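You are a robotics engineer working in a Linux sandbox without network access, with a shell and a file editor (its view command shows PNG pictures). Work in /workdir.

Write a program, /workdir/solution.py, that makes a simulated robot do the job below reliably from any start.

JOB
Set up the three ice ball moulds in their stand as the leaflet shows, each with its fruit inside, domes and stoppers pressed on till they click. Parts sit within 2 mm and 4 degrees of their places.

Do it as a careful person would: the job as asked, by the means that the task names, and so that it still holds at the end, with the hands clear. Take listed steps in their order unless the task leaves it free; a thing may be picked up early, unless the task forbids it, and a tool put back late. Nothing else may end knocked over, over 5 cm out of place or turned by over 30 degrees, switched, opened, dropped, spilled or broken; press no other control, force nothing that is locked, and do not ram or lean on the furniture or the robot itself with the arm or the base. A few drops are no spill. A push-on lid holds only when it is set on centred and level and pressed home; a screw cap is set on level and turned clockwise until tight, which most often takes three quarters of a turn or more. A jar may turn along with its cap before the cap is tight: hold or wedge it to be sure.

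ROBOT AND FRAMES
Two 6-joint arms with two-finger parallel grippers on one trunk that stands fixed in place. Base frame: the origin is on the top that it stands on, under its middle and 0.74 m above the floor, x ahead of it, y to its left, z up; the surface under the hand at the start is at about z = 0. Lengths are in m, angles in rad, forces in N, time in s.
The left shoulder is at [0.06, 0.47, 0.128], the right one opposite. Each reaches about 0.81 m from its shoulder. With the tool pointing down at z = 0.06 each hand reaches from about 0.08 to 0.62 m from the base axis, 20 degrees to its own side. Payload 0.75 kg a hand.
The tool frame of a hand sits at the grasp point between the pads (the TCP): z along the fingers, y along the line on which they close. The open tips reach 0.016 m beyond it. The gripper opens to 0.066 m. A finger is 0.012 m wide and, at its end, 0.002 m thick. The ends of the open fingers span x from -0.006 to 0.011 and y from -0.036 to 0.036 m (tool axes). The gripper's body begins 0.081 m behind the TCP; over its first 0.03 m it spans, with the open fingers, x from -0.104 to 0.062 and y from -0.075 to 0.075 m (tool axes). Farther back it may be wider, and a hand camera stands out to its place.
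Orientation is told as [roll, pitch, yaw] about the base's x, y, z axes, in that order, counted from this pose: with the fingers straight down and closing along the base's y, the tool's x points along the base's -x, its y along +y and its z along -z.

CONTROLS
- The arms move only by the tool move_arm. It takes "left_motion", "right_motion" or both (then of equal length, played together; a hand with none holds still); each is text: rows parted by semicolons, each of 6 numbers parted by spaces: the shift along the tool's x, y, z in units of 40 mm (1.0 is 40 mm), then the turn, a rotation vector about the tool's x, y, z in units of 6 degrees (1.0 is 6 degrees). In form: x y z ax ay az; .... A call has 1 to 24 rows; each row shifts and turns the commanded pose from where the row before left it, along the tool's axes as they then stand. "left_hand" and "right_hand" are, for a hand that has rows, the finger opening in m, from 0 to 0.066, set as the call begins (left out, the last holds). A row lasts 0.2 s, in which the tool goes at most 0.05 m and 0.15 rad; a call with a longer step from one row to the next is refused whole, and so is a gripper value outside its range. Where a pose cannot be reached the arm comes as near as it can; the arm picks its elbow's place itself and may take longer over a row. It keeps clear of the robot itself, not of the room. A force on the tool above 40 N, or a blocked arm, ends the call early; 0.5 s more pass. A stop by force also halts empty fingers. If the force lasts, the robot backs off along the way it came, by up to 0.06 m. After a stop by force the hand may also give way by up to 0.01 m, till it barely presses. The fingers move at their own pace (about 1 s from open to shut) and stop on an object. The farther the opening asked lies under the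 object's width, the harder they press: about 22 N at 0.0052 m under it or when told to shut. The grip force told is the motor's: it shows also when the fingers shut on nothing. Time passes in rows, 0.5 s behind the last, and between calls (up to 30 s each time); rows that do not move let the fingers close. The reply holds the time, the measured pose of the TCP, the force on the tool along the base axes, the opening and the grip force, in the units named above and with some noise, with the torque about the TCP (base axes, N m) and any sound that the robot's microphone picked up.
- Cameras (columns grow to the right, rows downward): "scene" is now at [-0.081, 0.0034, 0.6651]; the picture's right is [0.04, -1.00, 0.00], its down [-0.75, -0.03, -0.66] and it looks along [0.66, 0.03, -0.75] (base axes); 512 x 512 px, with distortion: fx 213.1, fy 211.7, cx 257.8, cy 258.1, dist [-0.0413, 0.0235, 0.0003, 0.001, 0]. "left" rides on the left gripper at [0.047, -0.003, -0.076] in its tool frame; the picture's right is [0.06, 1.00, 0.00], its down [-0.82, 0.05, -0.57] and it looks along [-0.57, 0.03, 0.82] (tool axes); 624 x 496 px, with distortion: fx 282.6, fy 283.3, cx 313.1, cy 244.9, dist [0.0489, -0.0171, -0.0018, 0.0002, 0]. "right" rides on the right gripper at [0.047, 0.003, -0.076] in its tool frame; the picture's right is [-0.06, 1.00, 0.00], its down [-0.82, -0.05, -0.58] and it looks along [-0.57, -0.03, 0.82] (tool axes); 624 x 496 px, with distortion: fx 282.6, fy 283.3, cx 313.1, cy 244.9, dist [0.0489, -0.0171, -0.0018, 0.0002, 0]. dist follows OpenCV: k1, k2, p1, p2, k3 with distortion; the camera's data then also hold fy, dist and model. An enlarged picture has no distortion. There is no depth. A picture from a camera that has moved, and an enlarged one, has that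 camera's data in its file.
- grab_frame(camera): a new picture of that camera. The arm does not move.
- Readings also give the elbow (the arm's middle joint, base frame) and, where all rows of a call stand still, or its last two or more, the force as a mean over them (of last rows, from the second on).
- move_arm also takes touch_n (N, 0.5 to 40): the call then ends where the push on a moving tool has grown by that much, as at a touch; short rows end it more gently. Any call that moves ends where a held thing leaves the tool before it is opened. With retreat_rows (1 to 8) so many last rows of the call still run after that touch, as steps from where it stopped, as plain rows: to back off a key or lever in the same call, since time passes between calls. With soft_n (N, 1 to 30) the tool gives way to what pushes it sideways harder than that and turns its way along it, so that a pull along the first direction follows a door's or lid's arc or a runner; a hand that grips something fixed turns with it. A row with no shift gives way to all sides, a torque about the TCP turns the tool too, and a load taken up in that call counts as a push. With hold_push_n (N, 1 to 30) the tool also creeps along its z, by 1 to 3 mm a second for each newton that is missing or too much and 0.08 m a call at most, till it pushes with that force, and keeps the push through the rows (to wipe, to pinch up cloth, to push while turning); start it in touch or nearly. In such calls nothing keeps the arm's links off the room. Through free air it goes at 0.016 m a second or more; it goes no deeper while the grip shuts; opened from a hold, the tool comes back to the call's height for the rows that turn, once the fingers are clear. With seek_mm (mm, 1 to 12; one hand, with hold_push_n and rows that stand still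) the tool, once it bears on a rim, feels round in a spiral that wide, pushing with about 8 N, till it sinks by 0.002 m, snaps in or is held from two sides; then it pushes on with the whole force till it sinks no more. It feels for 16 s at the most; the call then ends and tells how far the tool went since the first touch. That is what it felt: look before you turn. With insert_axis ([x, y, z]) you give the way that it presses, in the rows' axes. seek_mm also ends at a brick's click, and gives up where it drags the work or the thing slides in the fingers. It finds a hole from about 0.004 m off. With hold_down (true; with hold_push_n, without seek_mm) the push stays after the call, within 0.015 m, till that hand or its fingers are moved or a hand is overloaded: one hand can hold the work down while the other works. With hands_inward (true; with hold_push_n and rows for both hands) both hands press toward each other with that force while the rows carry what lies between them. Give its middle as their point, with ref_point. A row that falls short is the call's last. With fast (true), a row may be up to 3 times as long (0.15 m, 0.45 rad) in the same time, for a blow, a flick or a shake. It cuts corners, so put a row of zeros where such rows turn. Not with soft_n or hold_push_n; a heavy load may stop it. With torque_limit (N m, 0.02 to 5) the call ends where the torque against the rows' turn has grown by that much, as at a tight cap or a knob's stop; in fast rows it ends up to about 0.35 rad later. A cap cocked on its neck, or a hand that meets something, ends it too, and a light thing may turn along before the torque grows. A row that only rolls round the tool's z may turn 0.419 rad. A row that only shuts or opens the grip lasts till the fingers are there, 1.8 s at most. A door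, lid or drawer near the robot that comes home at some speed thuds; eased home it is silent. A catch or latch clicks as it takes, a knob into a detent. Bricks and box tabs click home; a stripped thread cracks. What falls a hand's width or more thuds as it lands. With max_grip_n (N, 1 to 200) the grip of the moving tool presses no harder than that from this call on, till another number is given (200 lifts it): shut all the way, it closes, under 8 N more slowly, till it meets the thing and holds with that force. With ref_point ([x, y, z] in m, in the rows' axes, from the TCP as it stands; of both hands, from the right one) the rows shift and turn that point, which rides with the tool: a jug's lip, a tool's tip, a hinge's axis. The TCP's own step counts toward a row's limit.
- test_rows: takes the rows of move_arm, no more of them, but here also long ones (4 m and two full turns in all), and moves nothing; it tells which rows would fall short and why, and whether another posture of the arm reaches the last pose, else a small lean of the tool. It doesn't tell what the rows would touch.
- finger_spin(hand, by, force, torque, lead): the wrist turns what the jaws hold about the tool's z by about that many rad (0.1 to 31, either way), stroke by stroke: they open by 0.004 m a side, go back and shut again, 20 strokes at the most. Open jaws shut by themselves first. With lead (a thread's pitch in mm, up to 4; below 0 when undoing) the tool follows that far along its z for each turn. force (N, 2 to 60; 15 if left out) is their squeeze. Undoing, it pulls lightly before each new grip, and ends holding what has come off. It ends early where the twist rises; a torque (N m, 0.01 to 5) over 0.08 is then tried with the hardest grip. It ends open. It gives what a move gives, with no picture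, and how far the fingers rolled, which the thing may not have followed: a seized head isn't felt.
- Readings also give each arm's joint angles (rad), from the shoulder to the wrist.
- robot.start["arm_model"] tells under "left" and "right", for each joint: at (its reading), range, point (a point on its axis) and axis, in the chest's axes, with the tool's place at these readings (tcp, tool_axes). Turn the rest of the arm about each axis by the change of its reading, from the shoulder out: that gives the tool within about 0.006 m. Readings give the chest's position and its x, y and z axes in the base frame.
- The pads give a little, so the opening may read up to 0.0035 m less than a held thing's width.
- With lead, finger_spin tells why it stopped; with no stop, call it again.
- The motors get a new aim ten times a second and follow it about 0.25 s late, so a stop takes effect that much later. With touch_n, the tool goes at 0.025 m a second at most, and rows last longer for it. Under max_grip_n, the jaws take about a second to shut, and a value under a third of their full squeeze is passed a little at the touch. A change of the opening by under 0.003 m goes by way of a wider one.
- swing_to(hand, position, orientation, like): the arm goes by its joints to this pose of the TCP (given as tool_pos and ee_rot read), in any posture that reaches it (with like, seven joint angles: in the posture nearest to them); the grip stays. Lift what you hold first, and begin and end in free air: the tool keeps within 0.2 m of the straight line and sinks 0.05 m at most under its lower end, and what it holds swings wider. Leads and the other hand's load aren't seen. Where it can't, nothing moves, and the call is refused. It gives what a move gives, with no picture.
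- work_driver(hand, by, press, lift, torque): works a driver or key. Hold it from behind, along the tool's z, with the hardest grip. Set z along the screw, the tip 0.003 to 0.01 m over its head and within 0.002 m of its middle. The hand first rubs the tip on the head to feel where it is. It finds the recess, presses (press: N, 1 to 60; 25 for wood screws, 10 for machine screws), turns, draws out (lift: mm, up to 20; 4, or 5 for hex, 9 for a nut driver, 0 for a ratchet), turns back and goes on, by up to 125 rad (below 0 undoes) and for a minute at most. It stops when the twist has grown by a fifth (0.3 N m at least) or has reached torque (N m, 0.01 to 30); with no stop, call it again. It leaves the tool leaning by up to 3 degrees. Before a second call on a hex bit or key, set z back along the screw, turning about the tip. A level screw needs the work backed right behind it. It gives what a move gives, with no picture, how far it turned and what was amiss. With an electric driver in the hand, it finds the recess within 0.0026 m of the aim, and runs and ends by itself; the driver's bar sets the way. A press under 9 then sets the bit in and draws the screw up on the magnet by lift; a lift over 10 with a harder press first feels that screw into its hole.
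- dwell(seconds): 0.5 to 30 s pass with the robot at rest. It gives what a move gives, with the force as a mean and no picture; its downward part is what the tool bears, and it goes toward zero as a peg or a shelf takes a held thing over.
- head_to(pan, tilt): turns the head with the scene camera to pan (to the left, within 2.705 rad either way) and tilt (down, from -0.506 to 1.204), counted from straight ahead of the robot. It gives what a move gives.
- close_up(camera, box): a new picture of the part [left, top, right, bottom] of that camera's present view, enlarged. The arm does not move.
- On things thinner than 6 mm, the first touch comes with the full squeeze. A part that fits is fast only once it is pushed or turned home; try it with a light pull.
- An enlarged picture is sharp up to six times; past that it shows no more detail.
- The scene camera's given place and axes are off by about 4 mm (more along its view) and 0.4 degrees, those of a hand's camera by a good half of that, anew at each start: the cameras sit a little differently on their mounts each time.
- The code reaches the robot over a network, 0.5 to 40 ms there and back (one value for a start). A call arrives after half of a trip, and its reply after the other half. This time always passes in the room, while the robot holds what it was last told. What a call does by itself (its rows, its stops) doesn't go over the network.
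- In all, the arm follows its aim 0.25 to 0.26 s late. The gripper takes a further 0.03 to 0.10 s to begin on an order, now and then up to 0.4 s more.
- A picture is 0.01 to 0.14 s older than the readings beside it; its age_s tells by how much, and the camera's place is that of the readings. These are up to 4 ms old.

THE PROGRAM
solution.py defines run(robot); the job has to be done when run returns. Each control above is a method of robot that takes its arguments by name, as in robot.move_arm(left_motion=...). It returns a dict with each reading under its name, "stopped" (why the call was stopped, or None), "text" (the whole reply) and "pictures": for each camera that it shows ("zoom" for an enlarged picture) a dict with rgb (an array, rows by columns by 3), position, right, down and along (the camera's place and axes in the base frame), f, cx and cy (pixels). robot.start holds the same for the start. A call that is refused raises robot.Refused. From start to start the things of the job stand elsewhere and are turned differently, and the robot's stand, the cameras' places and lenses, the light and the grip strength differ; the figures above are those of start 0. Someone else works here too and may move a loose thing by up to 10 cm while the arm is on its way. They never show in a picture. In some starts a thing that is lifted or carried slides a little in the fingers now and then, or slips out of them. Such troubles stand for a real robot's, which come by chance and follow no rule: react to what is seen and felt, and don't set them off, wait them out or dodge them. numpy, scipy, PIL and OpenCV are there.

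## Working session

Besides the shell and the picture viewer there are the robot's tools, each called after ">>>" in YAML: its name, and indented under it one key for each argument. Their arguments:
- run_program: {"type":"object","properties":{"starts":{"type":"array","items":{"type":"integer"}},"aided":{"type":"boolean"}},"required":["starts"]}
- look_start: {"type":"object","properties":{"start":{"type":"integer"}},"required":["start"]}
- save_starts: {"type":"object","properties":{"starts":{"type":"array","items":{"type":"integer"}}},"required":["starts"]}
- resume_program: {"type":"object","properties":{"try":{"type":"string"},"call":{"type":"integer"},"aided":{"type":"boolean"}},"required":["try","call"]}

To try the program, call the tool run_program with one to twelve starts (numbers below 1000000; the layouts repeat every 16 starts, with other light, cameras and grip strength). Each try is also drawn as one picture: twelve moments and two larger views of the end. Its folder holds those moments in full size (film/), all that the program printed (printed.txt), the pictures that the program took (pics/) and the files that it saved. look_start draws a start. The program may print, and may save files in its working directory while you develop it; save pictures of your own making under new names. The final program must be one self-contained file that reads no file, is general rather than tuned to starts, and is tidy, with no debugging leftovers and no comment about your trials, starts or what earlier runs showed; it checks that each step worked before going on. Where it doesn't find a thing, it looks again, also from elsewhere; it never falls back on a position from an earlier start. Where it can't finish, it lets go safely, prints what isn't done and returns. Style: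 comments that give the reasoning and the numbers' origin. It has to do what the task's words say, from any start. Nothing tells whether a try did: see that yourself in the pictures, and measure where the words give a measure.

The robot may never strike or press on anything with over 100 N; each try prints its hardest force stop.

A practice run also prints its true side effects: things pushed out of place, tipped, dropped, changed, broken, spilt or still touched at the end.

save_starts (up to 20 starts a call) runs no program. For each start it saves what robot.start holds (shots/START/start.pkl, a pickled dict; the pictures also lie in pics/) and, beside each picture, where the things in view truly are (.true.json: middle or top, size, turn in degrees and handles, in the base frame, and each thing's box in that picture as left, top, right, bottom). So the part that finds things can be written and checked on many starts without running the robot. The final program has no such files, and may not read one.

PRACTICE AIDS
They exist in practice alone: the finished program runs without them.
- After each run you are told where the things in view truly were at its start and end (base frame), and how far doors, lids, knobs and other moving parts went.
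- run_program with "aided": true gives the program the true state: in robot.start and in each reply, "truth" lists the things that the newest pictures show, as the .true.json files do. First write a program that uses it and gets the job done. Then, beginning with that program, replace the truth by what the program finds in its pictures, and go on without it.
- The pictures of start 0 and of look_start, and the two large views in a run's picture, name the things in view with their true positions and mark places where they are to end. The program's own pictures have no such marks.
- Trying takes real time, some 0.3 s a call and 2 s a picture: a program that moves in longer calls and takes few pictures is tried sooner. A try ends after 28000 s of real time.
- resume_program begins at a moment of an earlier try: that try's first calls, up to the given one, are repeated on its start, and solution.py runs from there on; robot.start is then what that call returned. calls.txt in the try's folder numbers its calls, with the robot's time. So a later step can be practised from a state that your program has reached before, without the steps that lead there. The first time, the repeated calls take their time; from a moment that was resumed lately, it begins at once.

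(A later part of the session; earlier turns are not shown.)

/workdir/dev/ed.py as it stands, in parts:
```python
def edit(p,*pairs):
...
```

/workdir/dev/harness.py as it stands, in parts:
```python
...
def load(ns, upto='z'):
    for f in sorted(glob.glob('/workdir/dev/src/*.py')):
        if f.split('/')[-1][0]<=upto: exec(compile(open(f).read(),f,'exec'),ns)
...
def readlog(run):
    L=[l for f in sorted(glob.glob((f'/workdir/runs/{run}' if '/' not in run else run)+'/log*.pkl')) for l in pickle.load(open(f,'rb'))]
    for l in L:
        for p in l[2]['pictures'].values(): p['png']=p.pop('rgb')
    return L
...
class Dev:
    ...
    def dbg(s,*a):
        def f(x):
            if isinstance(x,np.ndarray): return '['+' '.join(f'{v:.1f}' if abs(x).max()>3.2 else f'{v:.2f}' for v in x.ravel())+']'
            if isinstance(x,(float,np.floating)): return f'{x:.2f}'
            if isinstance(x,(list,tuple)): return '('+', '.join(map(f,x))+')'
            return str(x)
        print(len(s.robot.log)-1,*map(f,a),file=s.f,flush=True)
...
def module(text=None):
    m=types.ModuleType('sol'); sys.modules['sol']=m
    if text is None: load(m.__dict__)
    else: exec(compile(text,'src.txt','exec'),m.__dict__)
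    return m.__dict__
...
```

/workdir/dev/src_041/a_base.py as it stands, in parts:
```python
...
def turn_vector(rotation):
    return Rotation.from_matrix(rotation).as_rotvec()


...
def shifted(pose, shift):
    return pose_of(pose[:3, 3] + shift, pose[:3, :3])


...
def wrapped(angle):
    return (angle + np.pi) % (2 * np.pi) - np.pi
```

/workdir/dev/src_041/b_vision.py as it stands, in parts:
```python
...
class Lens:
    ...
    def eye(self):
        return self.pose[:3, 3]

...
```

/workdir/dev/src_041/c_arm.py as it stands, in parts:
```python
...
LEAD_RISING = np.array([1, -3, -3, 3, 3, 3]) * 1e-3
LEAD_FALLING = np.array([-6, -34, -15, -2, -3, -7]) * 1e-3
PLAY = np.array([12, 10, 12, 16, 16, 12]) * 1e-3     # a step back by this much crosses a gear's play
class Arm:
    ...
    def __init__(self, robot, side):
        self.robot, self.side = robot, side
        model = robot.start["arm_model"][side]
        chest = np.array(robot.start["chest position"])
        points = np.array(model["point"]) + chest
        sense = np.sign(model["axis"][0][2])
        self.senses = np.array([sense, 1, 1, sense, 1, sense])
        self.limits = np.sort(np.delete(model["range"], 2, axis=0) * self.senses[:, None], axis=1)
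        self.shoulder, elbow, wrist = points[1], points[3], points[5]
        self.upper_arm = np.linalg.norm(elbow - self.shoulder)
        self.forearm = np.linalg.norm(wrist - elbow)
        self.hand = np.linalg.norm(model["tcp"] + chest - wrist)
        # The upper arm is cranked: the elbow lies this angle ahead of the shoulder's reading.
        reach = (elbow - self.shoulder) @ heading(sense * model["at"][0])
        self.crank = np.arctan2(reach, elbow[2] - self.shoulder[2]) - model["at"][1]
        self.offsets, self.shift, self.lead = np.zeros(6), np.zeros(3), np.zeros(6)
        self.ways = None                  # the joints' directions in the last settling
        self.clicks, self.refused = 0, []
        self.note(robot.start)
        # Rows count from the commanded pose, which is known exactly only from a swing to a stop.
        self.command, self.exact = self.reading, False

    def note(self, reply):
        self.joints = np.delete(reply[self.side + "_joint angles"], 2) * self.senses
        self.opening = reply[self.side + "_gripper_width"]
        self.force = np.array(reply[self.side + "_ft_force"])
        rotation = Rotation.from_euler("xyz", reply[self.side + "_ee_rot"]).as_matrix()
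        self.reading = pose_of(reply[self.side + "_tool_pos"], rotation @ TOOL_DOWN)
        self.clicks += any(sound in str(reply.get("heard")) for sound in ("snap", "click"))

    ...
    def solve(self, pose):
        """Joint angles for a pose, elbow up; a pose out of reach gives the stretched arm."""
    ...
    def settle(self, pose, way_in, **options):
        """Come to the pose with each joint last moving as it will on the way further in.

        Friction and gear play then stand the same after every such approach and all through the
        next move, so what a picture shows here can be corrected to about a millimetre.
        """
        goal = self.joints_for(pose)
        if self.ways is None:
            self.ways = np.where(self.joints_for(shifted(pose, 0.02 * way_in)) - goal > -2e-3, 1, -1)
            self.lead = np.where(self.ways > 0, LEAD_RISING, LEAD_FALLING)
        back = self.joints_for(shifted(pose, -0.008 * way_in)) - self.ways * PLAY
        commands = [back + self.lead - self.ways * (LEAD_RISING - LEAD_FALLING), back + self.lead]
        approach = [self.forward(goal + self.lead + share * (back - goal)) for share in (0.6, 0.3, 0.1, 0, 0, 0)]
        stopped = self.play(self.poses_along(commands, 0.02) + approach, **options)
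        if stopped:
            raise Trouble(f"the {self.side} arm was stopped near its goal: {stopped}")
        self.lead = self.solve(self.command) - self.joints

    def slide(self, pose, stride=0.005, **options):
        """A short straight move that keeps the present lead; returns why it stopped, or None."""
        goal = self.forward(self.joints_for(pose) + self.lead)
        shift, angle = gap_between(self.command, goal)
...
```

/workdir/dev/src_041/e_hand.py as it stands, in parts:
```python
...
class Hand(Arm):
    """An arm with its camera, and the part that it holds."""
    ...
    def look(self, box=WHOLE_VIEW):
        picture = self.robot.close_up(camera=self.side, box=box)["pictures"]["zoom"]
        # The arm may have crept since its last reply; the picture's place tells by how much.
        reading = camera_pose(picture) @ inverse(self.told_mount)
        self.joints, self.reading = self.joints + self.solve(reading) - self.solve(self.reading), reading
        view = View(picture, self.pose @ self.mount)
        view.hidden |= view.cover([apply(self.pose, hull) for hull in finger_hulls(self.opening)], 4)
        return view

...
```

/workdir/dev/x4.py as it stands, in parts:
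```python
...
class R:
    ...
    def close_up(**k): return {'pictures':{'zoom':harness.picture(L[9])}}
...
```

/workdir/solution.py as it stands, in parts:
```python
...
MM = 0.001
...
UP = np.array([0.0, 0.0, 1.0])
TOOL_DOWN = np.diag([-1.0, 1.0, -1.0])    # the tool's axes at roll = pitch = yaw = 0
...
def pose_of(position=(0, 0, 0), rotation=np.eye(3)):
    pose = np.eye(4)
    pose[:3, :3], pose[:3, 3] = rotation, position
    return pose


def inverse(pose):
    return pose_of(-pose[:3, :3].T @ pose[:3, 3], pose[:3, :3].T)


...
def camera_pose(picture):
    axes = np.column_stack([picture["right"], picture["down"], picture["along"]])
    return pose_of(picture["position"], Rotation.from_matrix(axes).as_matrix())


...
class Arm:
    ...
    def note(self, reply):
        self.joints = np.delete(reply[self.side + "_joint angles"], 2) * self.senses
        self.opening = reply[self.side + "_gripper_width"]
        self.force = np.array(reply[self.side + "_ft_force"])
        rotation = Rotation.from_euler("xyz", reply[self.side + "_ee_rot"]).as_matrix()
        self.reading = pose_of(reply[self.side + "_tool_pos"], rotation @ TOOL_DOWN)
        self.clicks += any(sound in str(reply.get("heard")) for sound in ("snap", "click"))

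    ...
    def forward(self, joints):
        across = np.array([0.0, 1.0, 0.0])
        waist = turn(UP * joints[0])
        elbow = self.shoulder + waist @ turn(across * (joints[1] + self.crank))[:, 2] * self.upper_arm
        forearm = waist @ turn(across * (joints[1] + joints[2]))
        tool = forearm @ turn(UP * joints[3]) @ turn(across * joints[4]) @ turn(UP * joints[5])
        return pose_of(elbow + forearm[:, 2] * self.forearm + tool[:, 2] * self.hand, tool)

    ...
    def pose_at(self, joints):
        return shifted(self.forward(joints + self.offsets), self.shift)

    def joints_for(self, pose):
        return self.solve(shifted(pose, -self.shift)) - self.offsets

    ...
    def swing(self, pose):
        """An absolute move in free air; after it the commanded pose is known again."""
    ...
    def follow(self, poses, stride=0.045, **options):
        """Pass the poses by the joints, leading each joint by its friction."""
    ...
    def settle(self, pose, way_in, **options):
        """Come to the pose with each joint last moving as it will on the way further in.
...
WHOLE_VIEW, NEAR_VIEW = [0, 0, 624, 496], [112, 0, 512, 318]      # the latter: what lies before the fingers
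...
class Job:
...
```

```bash
cd /workdir; cat > dev/x20.py <<'E'
import sys; sys.path.insert(0,'/workdir/dev')
import harness,numpy as np
def run(robot):
    ns={}; harness.load(ns); ns['dbg']=ns['show']=lambda *a,**k:None
    globals().update({k:v for k,v in ns.items() if not k.startswith('__') and k!='run'})
    np.set_printoptions(precision=2,suppress=True,linewidth=170)
    job=Job(robot)
    for h in job.hands: h.swing(h.rest)
    for h in job.hands:
        s=np.sign(h.shoulder[1])
        for y,roll in ((0.07,0),(0.0,1.2),(0.0,-1.4),(-0.02,2.6),(0.3,0.5)):
            q=h.joints_for(pose_of([0.28,s*y,0.16],TOOL_DOWN)); pose=h.pose_at(np.r_[q[:5],roll])
            h.follow([h.pose_at(j) for j in np.linspace(h.joints,h.joints_for(pose),8)[1:]]); h.settle(pose,-UP)
            r0=h.reading; f0=h.forward(h.joints); out=[]
            for k in range(2):
                p=robot.close_up(camera=h.side,box=WHOLE_VIEW)['pictures']['zoom']; out.append(('pic',((camera_pose(p)@inverse(h.told_mount))-r0)[:3,3]/MM))
                h.note(robot.dwell(seconds=1)); out.append(('read',(h.reading-r0)[:3,3]/MM)); 
            print(h.side,y,roll,*[f'{a} {b}' for a,b in out],'fk',(h.forward(h.joints)-f0)[:3,3]/MM)
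        h.follow([h.pose_at(j) for j in np.linspace(h.joints,h.joints_for(h.rest),8)[1:]])
E
cp dev/x20.py solution.py
```

```text
(no output)
```

>>> run_program:
  starts: [301]
  aided: true

```text
start 301: the program ran to its end; ended at 110 s after 66 calls; force stops 0; side effects: none; picture: runs/042_start301/film.png
truly, at the start (base frame, m): mould cup middle [0.38, 0.241, 0.029], turned 159.0 degrees; cherry middle [0.438, 0.181, 0.011], turned 179.0 degrees; mould cup middle [0.476, 0.323, 0.023], turned 33.0 degrees; melon ball middle [0.259, 0.444, 0.023], turned 120.0 degrees; mould cup middle [0.39, 0.057, 0.018], turned 17.0 degrees; green grape middle [0.299, 0.367, 0.021], turned 19.0 degrees; mould dome middle [0.399, -0.382, 0.022], turned 105.0 degrees; mould stopper middle [0.39, -0.069, 0.012], turned 79.0 degrees; mould dome middle [0.176, -0.054, 0.021], turned 177.0 degrees; mould stopper middle [0.41, -0.217, 0.009], turned 79.0 degrees; mould dome middle [0.207, -0.39, 0.021], turned 38.0 degrees; mould stopper middle [0.291, -0.342, 0.023], turned -135.0 degrees; fruit board middle [0.35, 0.331, 0.007], turned -93.0 degrees; dome board middle [0.289, -0.245, 0.01], turned -92.0 degrees; ice mould stand middle [0.28, 0.05, 0.012], turned -90.0 degrees; ice ball moulds leaflet middle [0.588, 0.034, 0.133], turned -86.0 degrees
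truly, at the end (base frame, m): mould cup middle [0.38, 0.241, 0.029], turned 159.0 degrees; cherry middle [0.438, 0.181, 0.011], turned 179.0 degrees; mould cup middle [0.476, 0.323, 0.023], turned 33.0 degrees; melon ball middle [0.259, 0.444, 0.023], turned 120.0 degrees; mould cup middle [0.39, 0.057, 0.018], turned 17.0 degrees; green grape middle [0.299, 0.367, 0.021], turned 19.0 degrees; mould dome middle [0.399, -0.382, 0.022], turned 105.0 degrees; mould stopper middle [0.39, -0.069, 0.012], turned 79.0 degrees; mould dome middle [0.176, -0.054, 0.021], turned 177.0 degrees; mould stopper middle [0.41, -0.217, 0.009], turned 79.0 degrees; mould dome middle [0.207, -0.39, 0.021], turned 38.0 degrees; mould stopper middle [0.291, -0.342, 0.023], turned -135.0 degrees; fruit board middle [0.35, 0.331, 0.007], turned -93.0 degrees; dome board middle [0.289, -0.245, 0.01], turned -92.0 degrees; checked tea towel middle [0.267, 0.7, 0.019], its own corners [[0.354, 0.665, 0.01], [0.28, 0.741, 0.001], [0.174, 0.782, 0.001], [0.284, 0.634, 0.042]], 20% lying open; cocktail napkin middle [0.105, 0.698, 0.015], its own corners [[0.082, 0.72, 0.004], [0.071, 0.82, 0.001], [0.094, 0.636, 0.033], [0.187, 0.652, 0.001]], 32% lying open
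left 0.07 0 pic [ 0.55 -0.16 -0.22] read [ 0.1  0.1 -0.4] pic [ 0.63  0.   -0.56] read [-0.1  0.4 -0.9] fk [ 0.58  0.84 -0.59]
left 0.0 1.2 pic [ 0.58 -0.81 -0.35] read [0.  0.1 0.1] pic [ 0.59 -0.63 -0.25] read [0.1 0.3 0.3] fk [-0.01  0.02  0.44]
left 0.0 -1.4 pic [-0.04  0.06 -0.03] read [0.1 0.1 0.2] pic [-0.02  0.24  0.28] read [0.1 0.3 0.4] fk [-0.18  0.39  0.44]
left -0.02 2.6 pic [-0.16 -0.91 -0.05] read [0.  0.1 0.3] pic [-0.04 -0.74  0.23] read [0.  0.3 0.9] fk [-0.01  0.03  0.54]
left 0.3 0.5 pic [ 0.6   0.05 -0.4 ] read [-0.1  0.2 -0.3] pic [ 0.55  0.19 -0.63] read [-0.1  0.4 -0.5] fk [-0.43  0.33 -0.58]
right 0.07 0 pic [ 0.01 -1.01 -0.13] read [-0.1  0.  -0.4] pic [-0.14 -1.08 -0.57] read [-0.3 -0.2 -0.8] fk [-0.11 -0.2  -0.3 ]
right 0.0 1.2 pic [0.03 0.05 0.3 ] read [-0.1 -0.1  0.2] pic [-0.16 -0.02  0.5 ] read [-0.3 -0.1  0.4] fk [-0.45 -0.02  0.22]
right 0.0 -1.4 pic [ 1.16 -1.31 -0.44] read [-0.2  0.   0.1] pic [ 0.95 -1.41 -0.34] read [-0.3 -0.1  0.2] fk [-0.44  0.01 -0.3 ]
right -0.02 2.6 pic [ 0.79  0.55 -0.32] read [-0.2 -0.1  0.3] pic [ 0.69  0.47 -0.13] read [-0.3 -0.1  0.5] fk [-0.58  0.02  0.78]
right 0.3 0.5 pic [-0.03  0.02  0.22] read [-0.2 -0.1 -0.3] pic [-0.29 -0.11 -0.12] read [-0.4 -0.2 -0.5] fk [-0.12 -0.09 -0.58]
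```

```bash
cd /workdir; cp dev/built_041.py solution.py
```

```text
(no output)
```

```bash
cd /workdir/dev; cat > y6.py <<'E'
import harness,sys,numpy as np
np.set_printoptions(precision=2,suppress=True,linewidth=170)
ns=harness.module(); globals().update({k:v for k,v in ns.items() if not k.startswith('__')})
def reading(r,side): return pose_of(r[side+'_tool_pos'],Rotation.from_euler('xyz',r[side+'_ee_rot']).as_matrix()@TOOL_DOWN)
for run in ('037_start301','037_start335','035_start204','035_start206','035_start215','039_start409'):
  L=harness.readlog(run)
  for side in ('left','right'):
    A=[];y=[];idx=[];rot=[];fk=[];last=None
    class R: start=L[0][2]
    h=Hand(R,side)
    for i in range(1,len(L)):
        if side+'_tool_pos' in L[i][2]: last=L[i][2]
        if L[i][0]=='close_up' and L[i][1]['camera']==side:
            rd=reading(last,side); cam=camera_pose(L[i][2]['pictures']['zoom'])
            A.append(np.c_[np.eye(3),rd[:3,:3]]); y.append((cam-rd)[:3,3]); idx.append(i)
            p=cam@inverse(h.told_mount); rot.append(turn_vector(p[:3,:3]@rd[:3,:3].T)); fk.append((rd-h.forward(np.delete(last[side+'_joint angles'],2)*h.senses))[:3,3])
    A=np.array(A);y=np.array(y); x=np.linalg.lstsq(A.reshape(-1,6),y.ravel(),rcond=None)[0]; res=(y-A@x)/MM; n=np.linalg.norm(res,axis=1)
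    print(run,side,len(n),'delta',x[:3]/MM,'mount',x[3:]/MM,'res rms %.2f max %.2f at %d'%(np.sqrt((n**2).mean()),n.max(),idx[n.argmax()]),'rot mrad',np.mean(rot,0)*1e3,np.std(rot,0)*1e3,'rd-fk',np.mean(fk,0)/MM,np.std(fk,0)/MM)
E
python3 y6.py
```

```text
037_start301 left 100 delta [-0.03 -0.65 -1.01] mount [ 47.03  -2.76 -75.64] res rms 0.31 max 1.12 at 6 rot mrad [ 0.96 -0.24 -0.11] [0.93 0.99 0.74] rd-fk [ 0.06 -0.05 -0.02] [0.3  0.27 0.3 ]
037_start301 right 38 delta [ 0.59 -0.37  0.05] mount [ 47.03   2.86 -75.97] res rms 0.31 max 0.56 at 31 rot mrad [ 0.43 -2.04 -0.93] [1.58 1.26 0.84] rd-fk [0.11 0.01 0.03] [0.24 0.27 0.25]
037_start335 left 81 delta [ 0.07  0.68 -1.1 ] mount [ 47.03  -2.8  -75.75] res rms 0.32 max 1.13 at 6 rot mrad [0.56 0.32 0.96] [0.81 0.87 0.76] rd-fk [-0.2  -0.14  0.08] [0.26 0.31 0.28]
037_start335 right 60 delta [-0.49  0.53  0.39] mount [ 47.04   2.82 -75.69] res rms 0.29 max 0.52 at 491 rot mrad [1.15 0.3  0.2 ] [1.22 0.76 0.87] rd-fk [-0.14 -0.11  0.01] [0.25 0.23 0.4 ]
035_start204 left 53 delta [-0.53 -0.26 -0.33] mount [ 47.06  -2.72 -75.19] res rms 0.29 max 0.70 at 6 rot mrad [0.61 0.57 0.36] [0.6  0.61 0.6 ] rd-fk [ 0.07 -0.03 -0.07] [0.32 0.25 0.31]
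035_start204 right 40 delta [-0.09 -0.54  0.25] mount [ 46.98   2.8  -75.76] res rms 0.25 max 0.47 at 336 rot mrad [0.61 0.9  0.68] [0.82 0.69 0.73] rd-fk [ 0.   -0.01 -0.08] [0.3  0.26 0.29]
035_start206 left 67 delta [-0.44 -0.2  -0.7 ] mount [ 46.93  -2.78 -75.67] res rms 0.32 max 0.92 at 6 rot mrad [ 0.17  0.31 -0.04] [1.19 0.87 0.64] rd-fk [-0.05 -0.   -0.09] [0.28 0.26 0.35]
035_start206 right 40 delta [-0.04 -0.49  0.31] mount [ 47.04   2.79 -75.59] res rms 0.27 max 0.52 at 218 rot mrad [-0.48 -0.88  0.43] [0.9  1.08 0.54] rd-fk [-0.18  0.05  0.07] [0.28 0.23 0.32]
035_start215 left 58 delta [-0.25 -0.46 -0.78] mount [ 47.04  -2.73 -75.72] res rms 0.31 max 0.96 at 6 rot mrad [-0.61  0.61 -0.07] [1.08 1.26 0.69] rd-fk [-0.03  0.02 -0.3 ] [0.31 0.27 0.3 ]
035_start215 right 51 delta [ 0.18 -0.5   0.46] mount [ 46.98   2.83 -75.49] res rms 0.28 max 0.48 at 423 rot mrad [ 1.42  0.25 -0.06] [0.79 0.82 0.61] rd-fk [ 0.03  0.04 -0.2 ] [0.29 0.26 0.34]
039_start409 left 51 delta [-0.1  -0.61 -0.77] mount [ 47.06  -2.77 -75.59] res rms 0.30 max 0.92 at 6 rot mrad [-0.33 -0.86  0.32] [0.76 0.63 0.63] rd-fk [ 0.06 -0.04  0.06] [0.31 0.22 0.26]
039_start409 right 43 delta [ 0.44 -0.41  0.19] mount [ 47.03   2.86 -75.8 ] res rms 0.27 max 0.46 at 382 rot mrad [-0.28 -0.97  0.02] [1.31 1.09 0.71] rd-fk [ 0.04  0.16 -0.07] [0.26 0.27 0.31]
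```

```bash
cd /workdir/dev; cat > y7.py <<'E'
import pickle,glob,numpy as np
np.set_printoptions(precision=2,suppress=True,linewidth=170)
P={1:[],2:[]}
for f in glob.glob('/tmp/settle_*.pkl'):
    D=pickle.load(open(f,'rb')); k=0
    for a,b in zip(D,D[1:]):
        k=0 if a['fresh'] else k
        if b['fresh'] or b['call']-a['call']>2: k=0; continue
        k+=1
        P[min(k,2)].append((a['reply']-a['goal'],b['reply']-b['goal'],b['goal']-a['goal'],b['J'],b['who']=='line_up',a['J']))
for k,v in P.items():
    e0=np.array([x[0] for x in v]);e1=np.array([x[1] for x in v]); lu=np.array([x[4] for x in v])
    print('correction',k,len(v),'line_up',lu.sum())
    for name,m in (('line',lu),('pick',~lu)):
        if m.sum()<8: continue
        for j in range(6):
            c=np.polyfit(e0[m,j],e1[m,j],1); print('  ',name,j,'rms before %.1f after %.1f slope %.2f icpt %.1f resid %.1f'%(np.sqrt((e0[m,j]**2).mean())*1e3,np.sqrt((e1[m,j]**2).mean())*1e3,c[0],c[1]*1e3,np.std(e1[m,j]-np.polyval(c,e0[m,j]))*1e3))
        x0=np.array([x[5]@x[0] for x in v])[m]*1e3;x1=np.array([x[3]@x[1] for x in v])[m]*1e3
        print('   xyz rms',np.sqrt((x0**2).mean(0)),np.sqrt((x1**2).mean(0)),'slope',[round(np.polyfit(x0[:,i],x1[:,i],1)[0],2) for i in range(3)])
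E
python3 y7.py
```

```text
correction 1 326 line_up 261
   line 0 rms before 2.4 after 1.9 slope -0.35 icpt -0.4 resid 1.7
   line 1 rms before 5.7 after 3.3 slope -0.35 icpt 1.5 resid 3.0
   line 2 rms before 5.8 after 5.6 slope -0.40 icpt -0.5 resid 5.2
   line 3 rms before 3.3 after 3.5 slope -0.57 icpt -0.2 resid 2.9
   line 4 rms before 4.8 after 4.7 slope -0.48 icpt 0.3 resid 4.1
   line 5 rms before 3.9 after 3.7 slope -0.46 icpt 0.9 resid 3.2
   xyz rms [1.05 0.9  2.75] [0.83 0.74 1.33] slope [np.float64(-0.26), np.float64(-0.32), np.float64(-0.33)]
   pick 0 rms before 4.8 after 2.7 slope -0.31 icpt -0.5 resid 2.3
   pick 1 rms before 6.6 after 3.4 slope -0.23 icpt -0.2 resid 3.0
   pick 2 rms before 7.8 after 4.9 slope -0.28 icpt -0.4 resid 4.3
   pick 3 rms before 4.3 after 4.3 slope -0.34 icpt 0.5 resid 4.0
   pick 4 rms before 6.0 after 5.0 slope -0.45 icpt -0.4 resid 4.2
   pick 5 rms before 5.5 after 5.5 slope -0.42 icpt -0.3 resid 4.9
   xyz rms [1.82 1.33 2.84] [0.79 0.72 1.14] slope [np.float64(-0.17), np.float64(-0.23), np.float64(-0.24)]
correction 2 190 line_up 183
   line 0 rms before 2.2 after 2.1 slope -0.44 icpt -0.2 resid 1.8
   line 1 rms before 3.8 after 3.6 slope -0.34 icpt 0.3 resid 3.4
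   line 2 rms before 7.2 after 6.3 slope -0.38 icpt -0.4 resid 5.7
   line 3 rms before 4.0 after 3.8 slope -0.50 icpt -0.1 resid 3.2
   line 4 rms before 5.2 after 5.1 slope -0.42 icpt 0.3 resid 4.6
   line 5 rms before 3.6 after 3.1 slope -0.33 icpt -0.0 resid 2.9
   xyz rms [1.28 1.02 1.71] [1.14 0.95 1.68] slope [np.float64(-0.48), np.float64(-0.55), np.float64(-0.44)]
```

```bash
cd /workdir/dev; grep -n "self.lead\|hand.lead\|\.reading" src/*.py | grep -v "^src/c_arm" ; cat > e41.py <<'E'
from ed import edit
edit('e_hand.py',
('''        # The arm may have crept since its last reply; the picture's place tells by how much.
        reading = camera_pose(picture) @ inverse(self.told_mount)
        self.joints, self.reading = self.joints + self.solve(reading) - self.solve(self.reading), reading
        view =''','''        view ='''))
edit('c_arm.py',
('''        self.joints = np.delete(reply[self.side + "_joint angles"], 2) * self.senses
        self.opening''','''        self.opening'''),
('''        self.clicks += any(''','''        # The tool's reading is steady to 0.1 mm, its place by the joints' readings only to 0.3 mm.
        joints = np.delete(reply[self.side + "_joint angles"], 2) * self.senses
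        self.joints = joints + wrapped(self.solve(self.reading) - self.solve(self.forward(joints)))
        self.clicks += any('''),
('''        self.ways = None                  # the joints' directions in the last settling
''','''        self.ways = self.usual_lead = None        # the joints' directions and lead while settling at one place
'''),
('''            self.lead = np.where(self.ways > 0, LEAD_RISING, LEAD_FALLING)
        back = self.joints_for(shifted(pose, -0.008 * way_in)) - self.ways * PLAY
        commands = [back + self.lead - self.ways * (LEAD_RISING - LEAD_FALLING), back + self.lead]
        approach = [self.forward(goal + self.lead + share * (back - goal)) for share in (0.6, 0.3, 0.1, 0, 0, 0)]
''','''            self.usual_lead = np.where(self.ways > 0, LEAD_RISING, LEAD_FALLING)
        lead, back = self.usual_lead, self.joints_for(shifted(pose, -0.008 * way_in)) - self.ways * PLAY
        commands = [back + lead - self.ways * (LEAD_RISING - LEAD_FALLING), back + lead]
        approach = [self.forward(goal + lead + share * (back - goal)) for share in (0.6, 0.3, 0.1, 0, 0, 0)]
'''),
('''        self.lead = self.solve(self.command) - self.joints

    def slide''','''        self.lead = self.solve(self.command) - self.joints
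        # A third of a miss is chance, and does not come again in the next approach.
        self.usual_lead = lead + 0.65 * (self.lead - lead)

    def slide'''))
E
python3 e41.py; grep -n "def wrapped" -A4 src/a_base.py; grep -n "told_mount" src/*.py; cp live.py ../solution.py
cat > st.py <<'E'
# statistics of line-ups and seeks: st.py RUNPREFIX...
import sys,glob,re,collections,numpy as np
for pre in sys.argv[1:]:
    S=collections.defaultdict(lambda:collections.Counter()); last=collections.defaultdict(list)
    for f in glob.glob(f'/workdir/runs/{pre}*/dbg.txt'):
        kind=None
        for l in open(f):
            w=l.split()
            if len(w)<2: continue
            if w[1]=='==': kind=w[-1] if w[-1] in('cup','dome','stopper') else 'fruit'; sought=False
            if w[1] in('line','near','seek'): S[kind][w[1]]+=1
            if w[1]=='seat' : S[kind]['seat']+=1
            if w[1]=='down': S[kind]['pick']+=1
            if w[1]=='seek' and not sought: S[kind]['needed seek']+=1; sought=True
            if w[1]=='!!': S[kind]['trouble']+=1
    print(pre); [print('  ',k,dict(v)) for k,v in S.items()]
E
python3 st.py 035 037
```

```text
src/e_hand.py:28:        self.told_mount = inverse(self.reading) @ camera_pose(robot.start["pictures"][side])
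src/e_hand.py:52:        self.joints, self.reading = self.joints + self.solve(reading) - self.solve(self.reading), reading
86:def wrapped(angle):
87-    return (angle + np.pi) % (2 * np.pi) - np.pi
src/e_hand.py:28:        self.told_mount = inverse(self.reading) @ camera_pose(robot.start["pictures"][side])
src/e_hand.py:29:        self.mount = self.told_mount      # the camera in the tool frame
src/e_hand.py:56:        view = View(self.robot.close_up(camera=self.side, box=WHOLE_VIEW)["pictures"]["zoom"], self.told_mount)
src/e_hand.py:62:        self.mount = inverse(pose) @ self.told_mount
035
   cup {'near': 44, 'pick': 37, 'seat': 37, 'line': 86, 'seek': 10, 'needed seek': 10, 'trouble': 3}
   fruit {'near': 40, 'pick': 37, 'seat': 36, 'line': 86, 'trouble': 1}
   dome {'near': 40, 'pick': 36, 'seat': 36, 'line': 102, 'seek': 10, 'needed seek': 10}
   stopper {'near': 53, 'pick': 39, 'seat': 42, 'line': 122, 'seek': 11, 'needed seek': 6, 'trouble': 2}
037
   cup {'near': 37, 'pick': 35, 'seat': 35, 'line': 54, 'trouble': 13, 'seek': 5, 'needed seek': 5}
   fruit {'near': 34, 'pick': 31, 'seat': 31, 'trouble': 11, 'line': 52}
   dome {'near': 41, 'pick': 38, 'seat': 38, 'trouble': 10, 'line': 68, 'seek': 12, 'needed seek': 11}
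   stopper {'near': 67, 'pick': 40, 'seat': 44, 'line': 110, 'seek': 17, 'needed seek': 7, 'trouble': 9}
```

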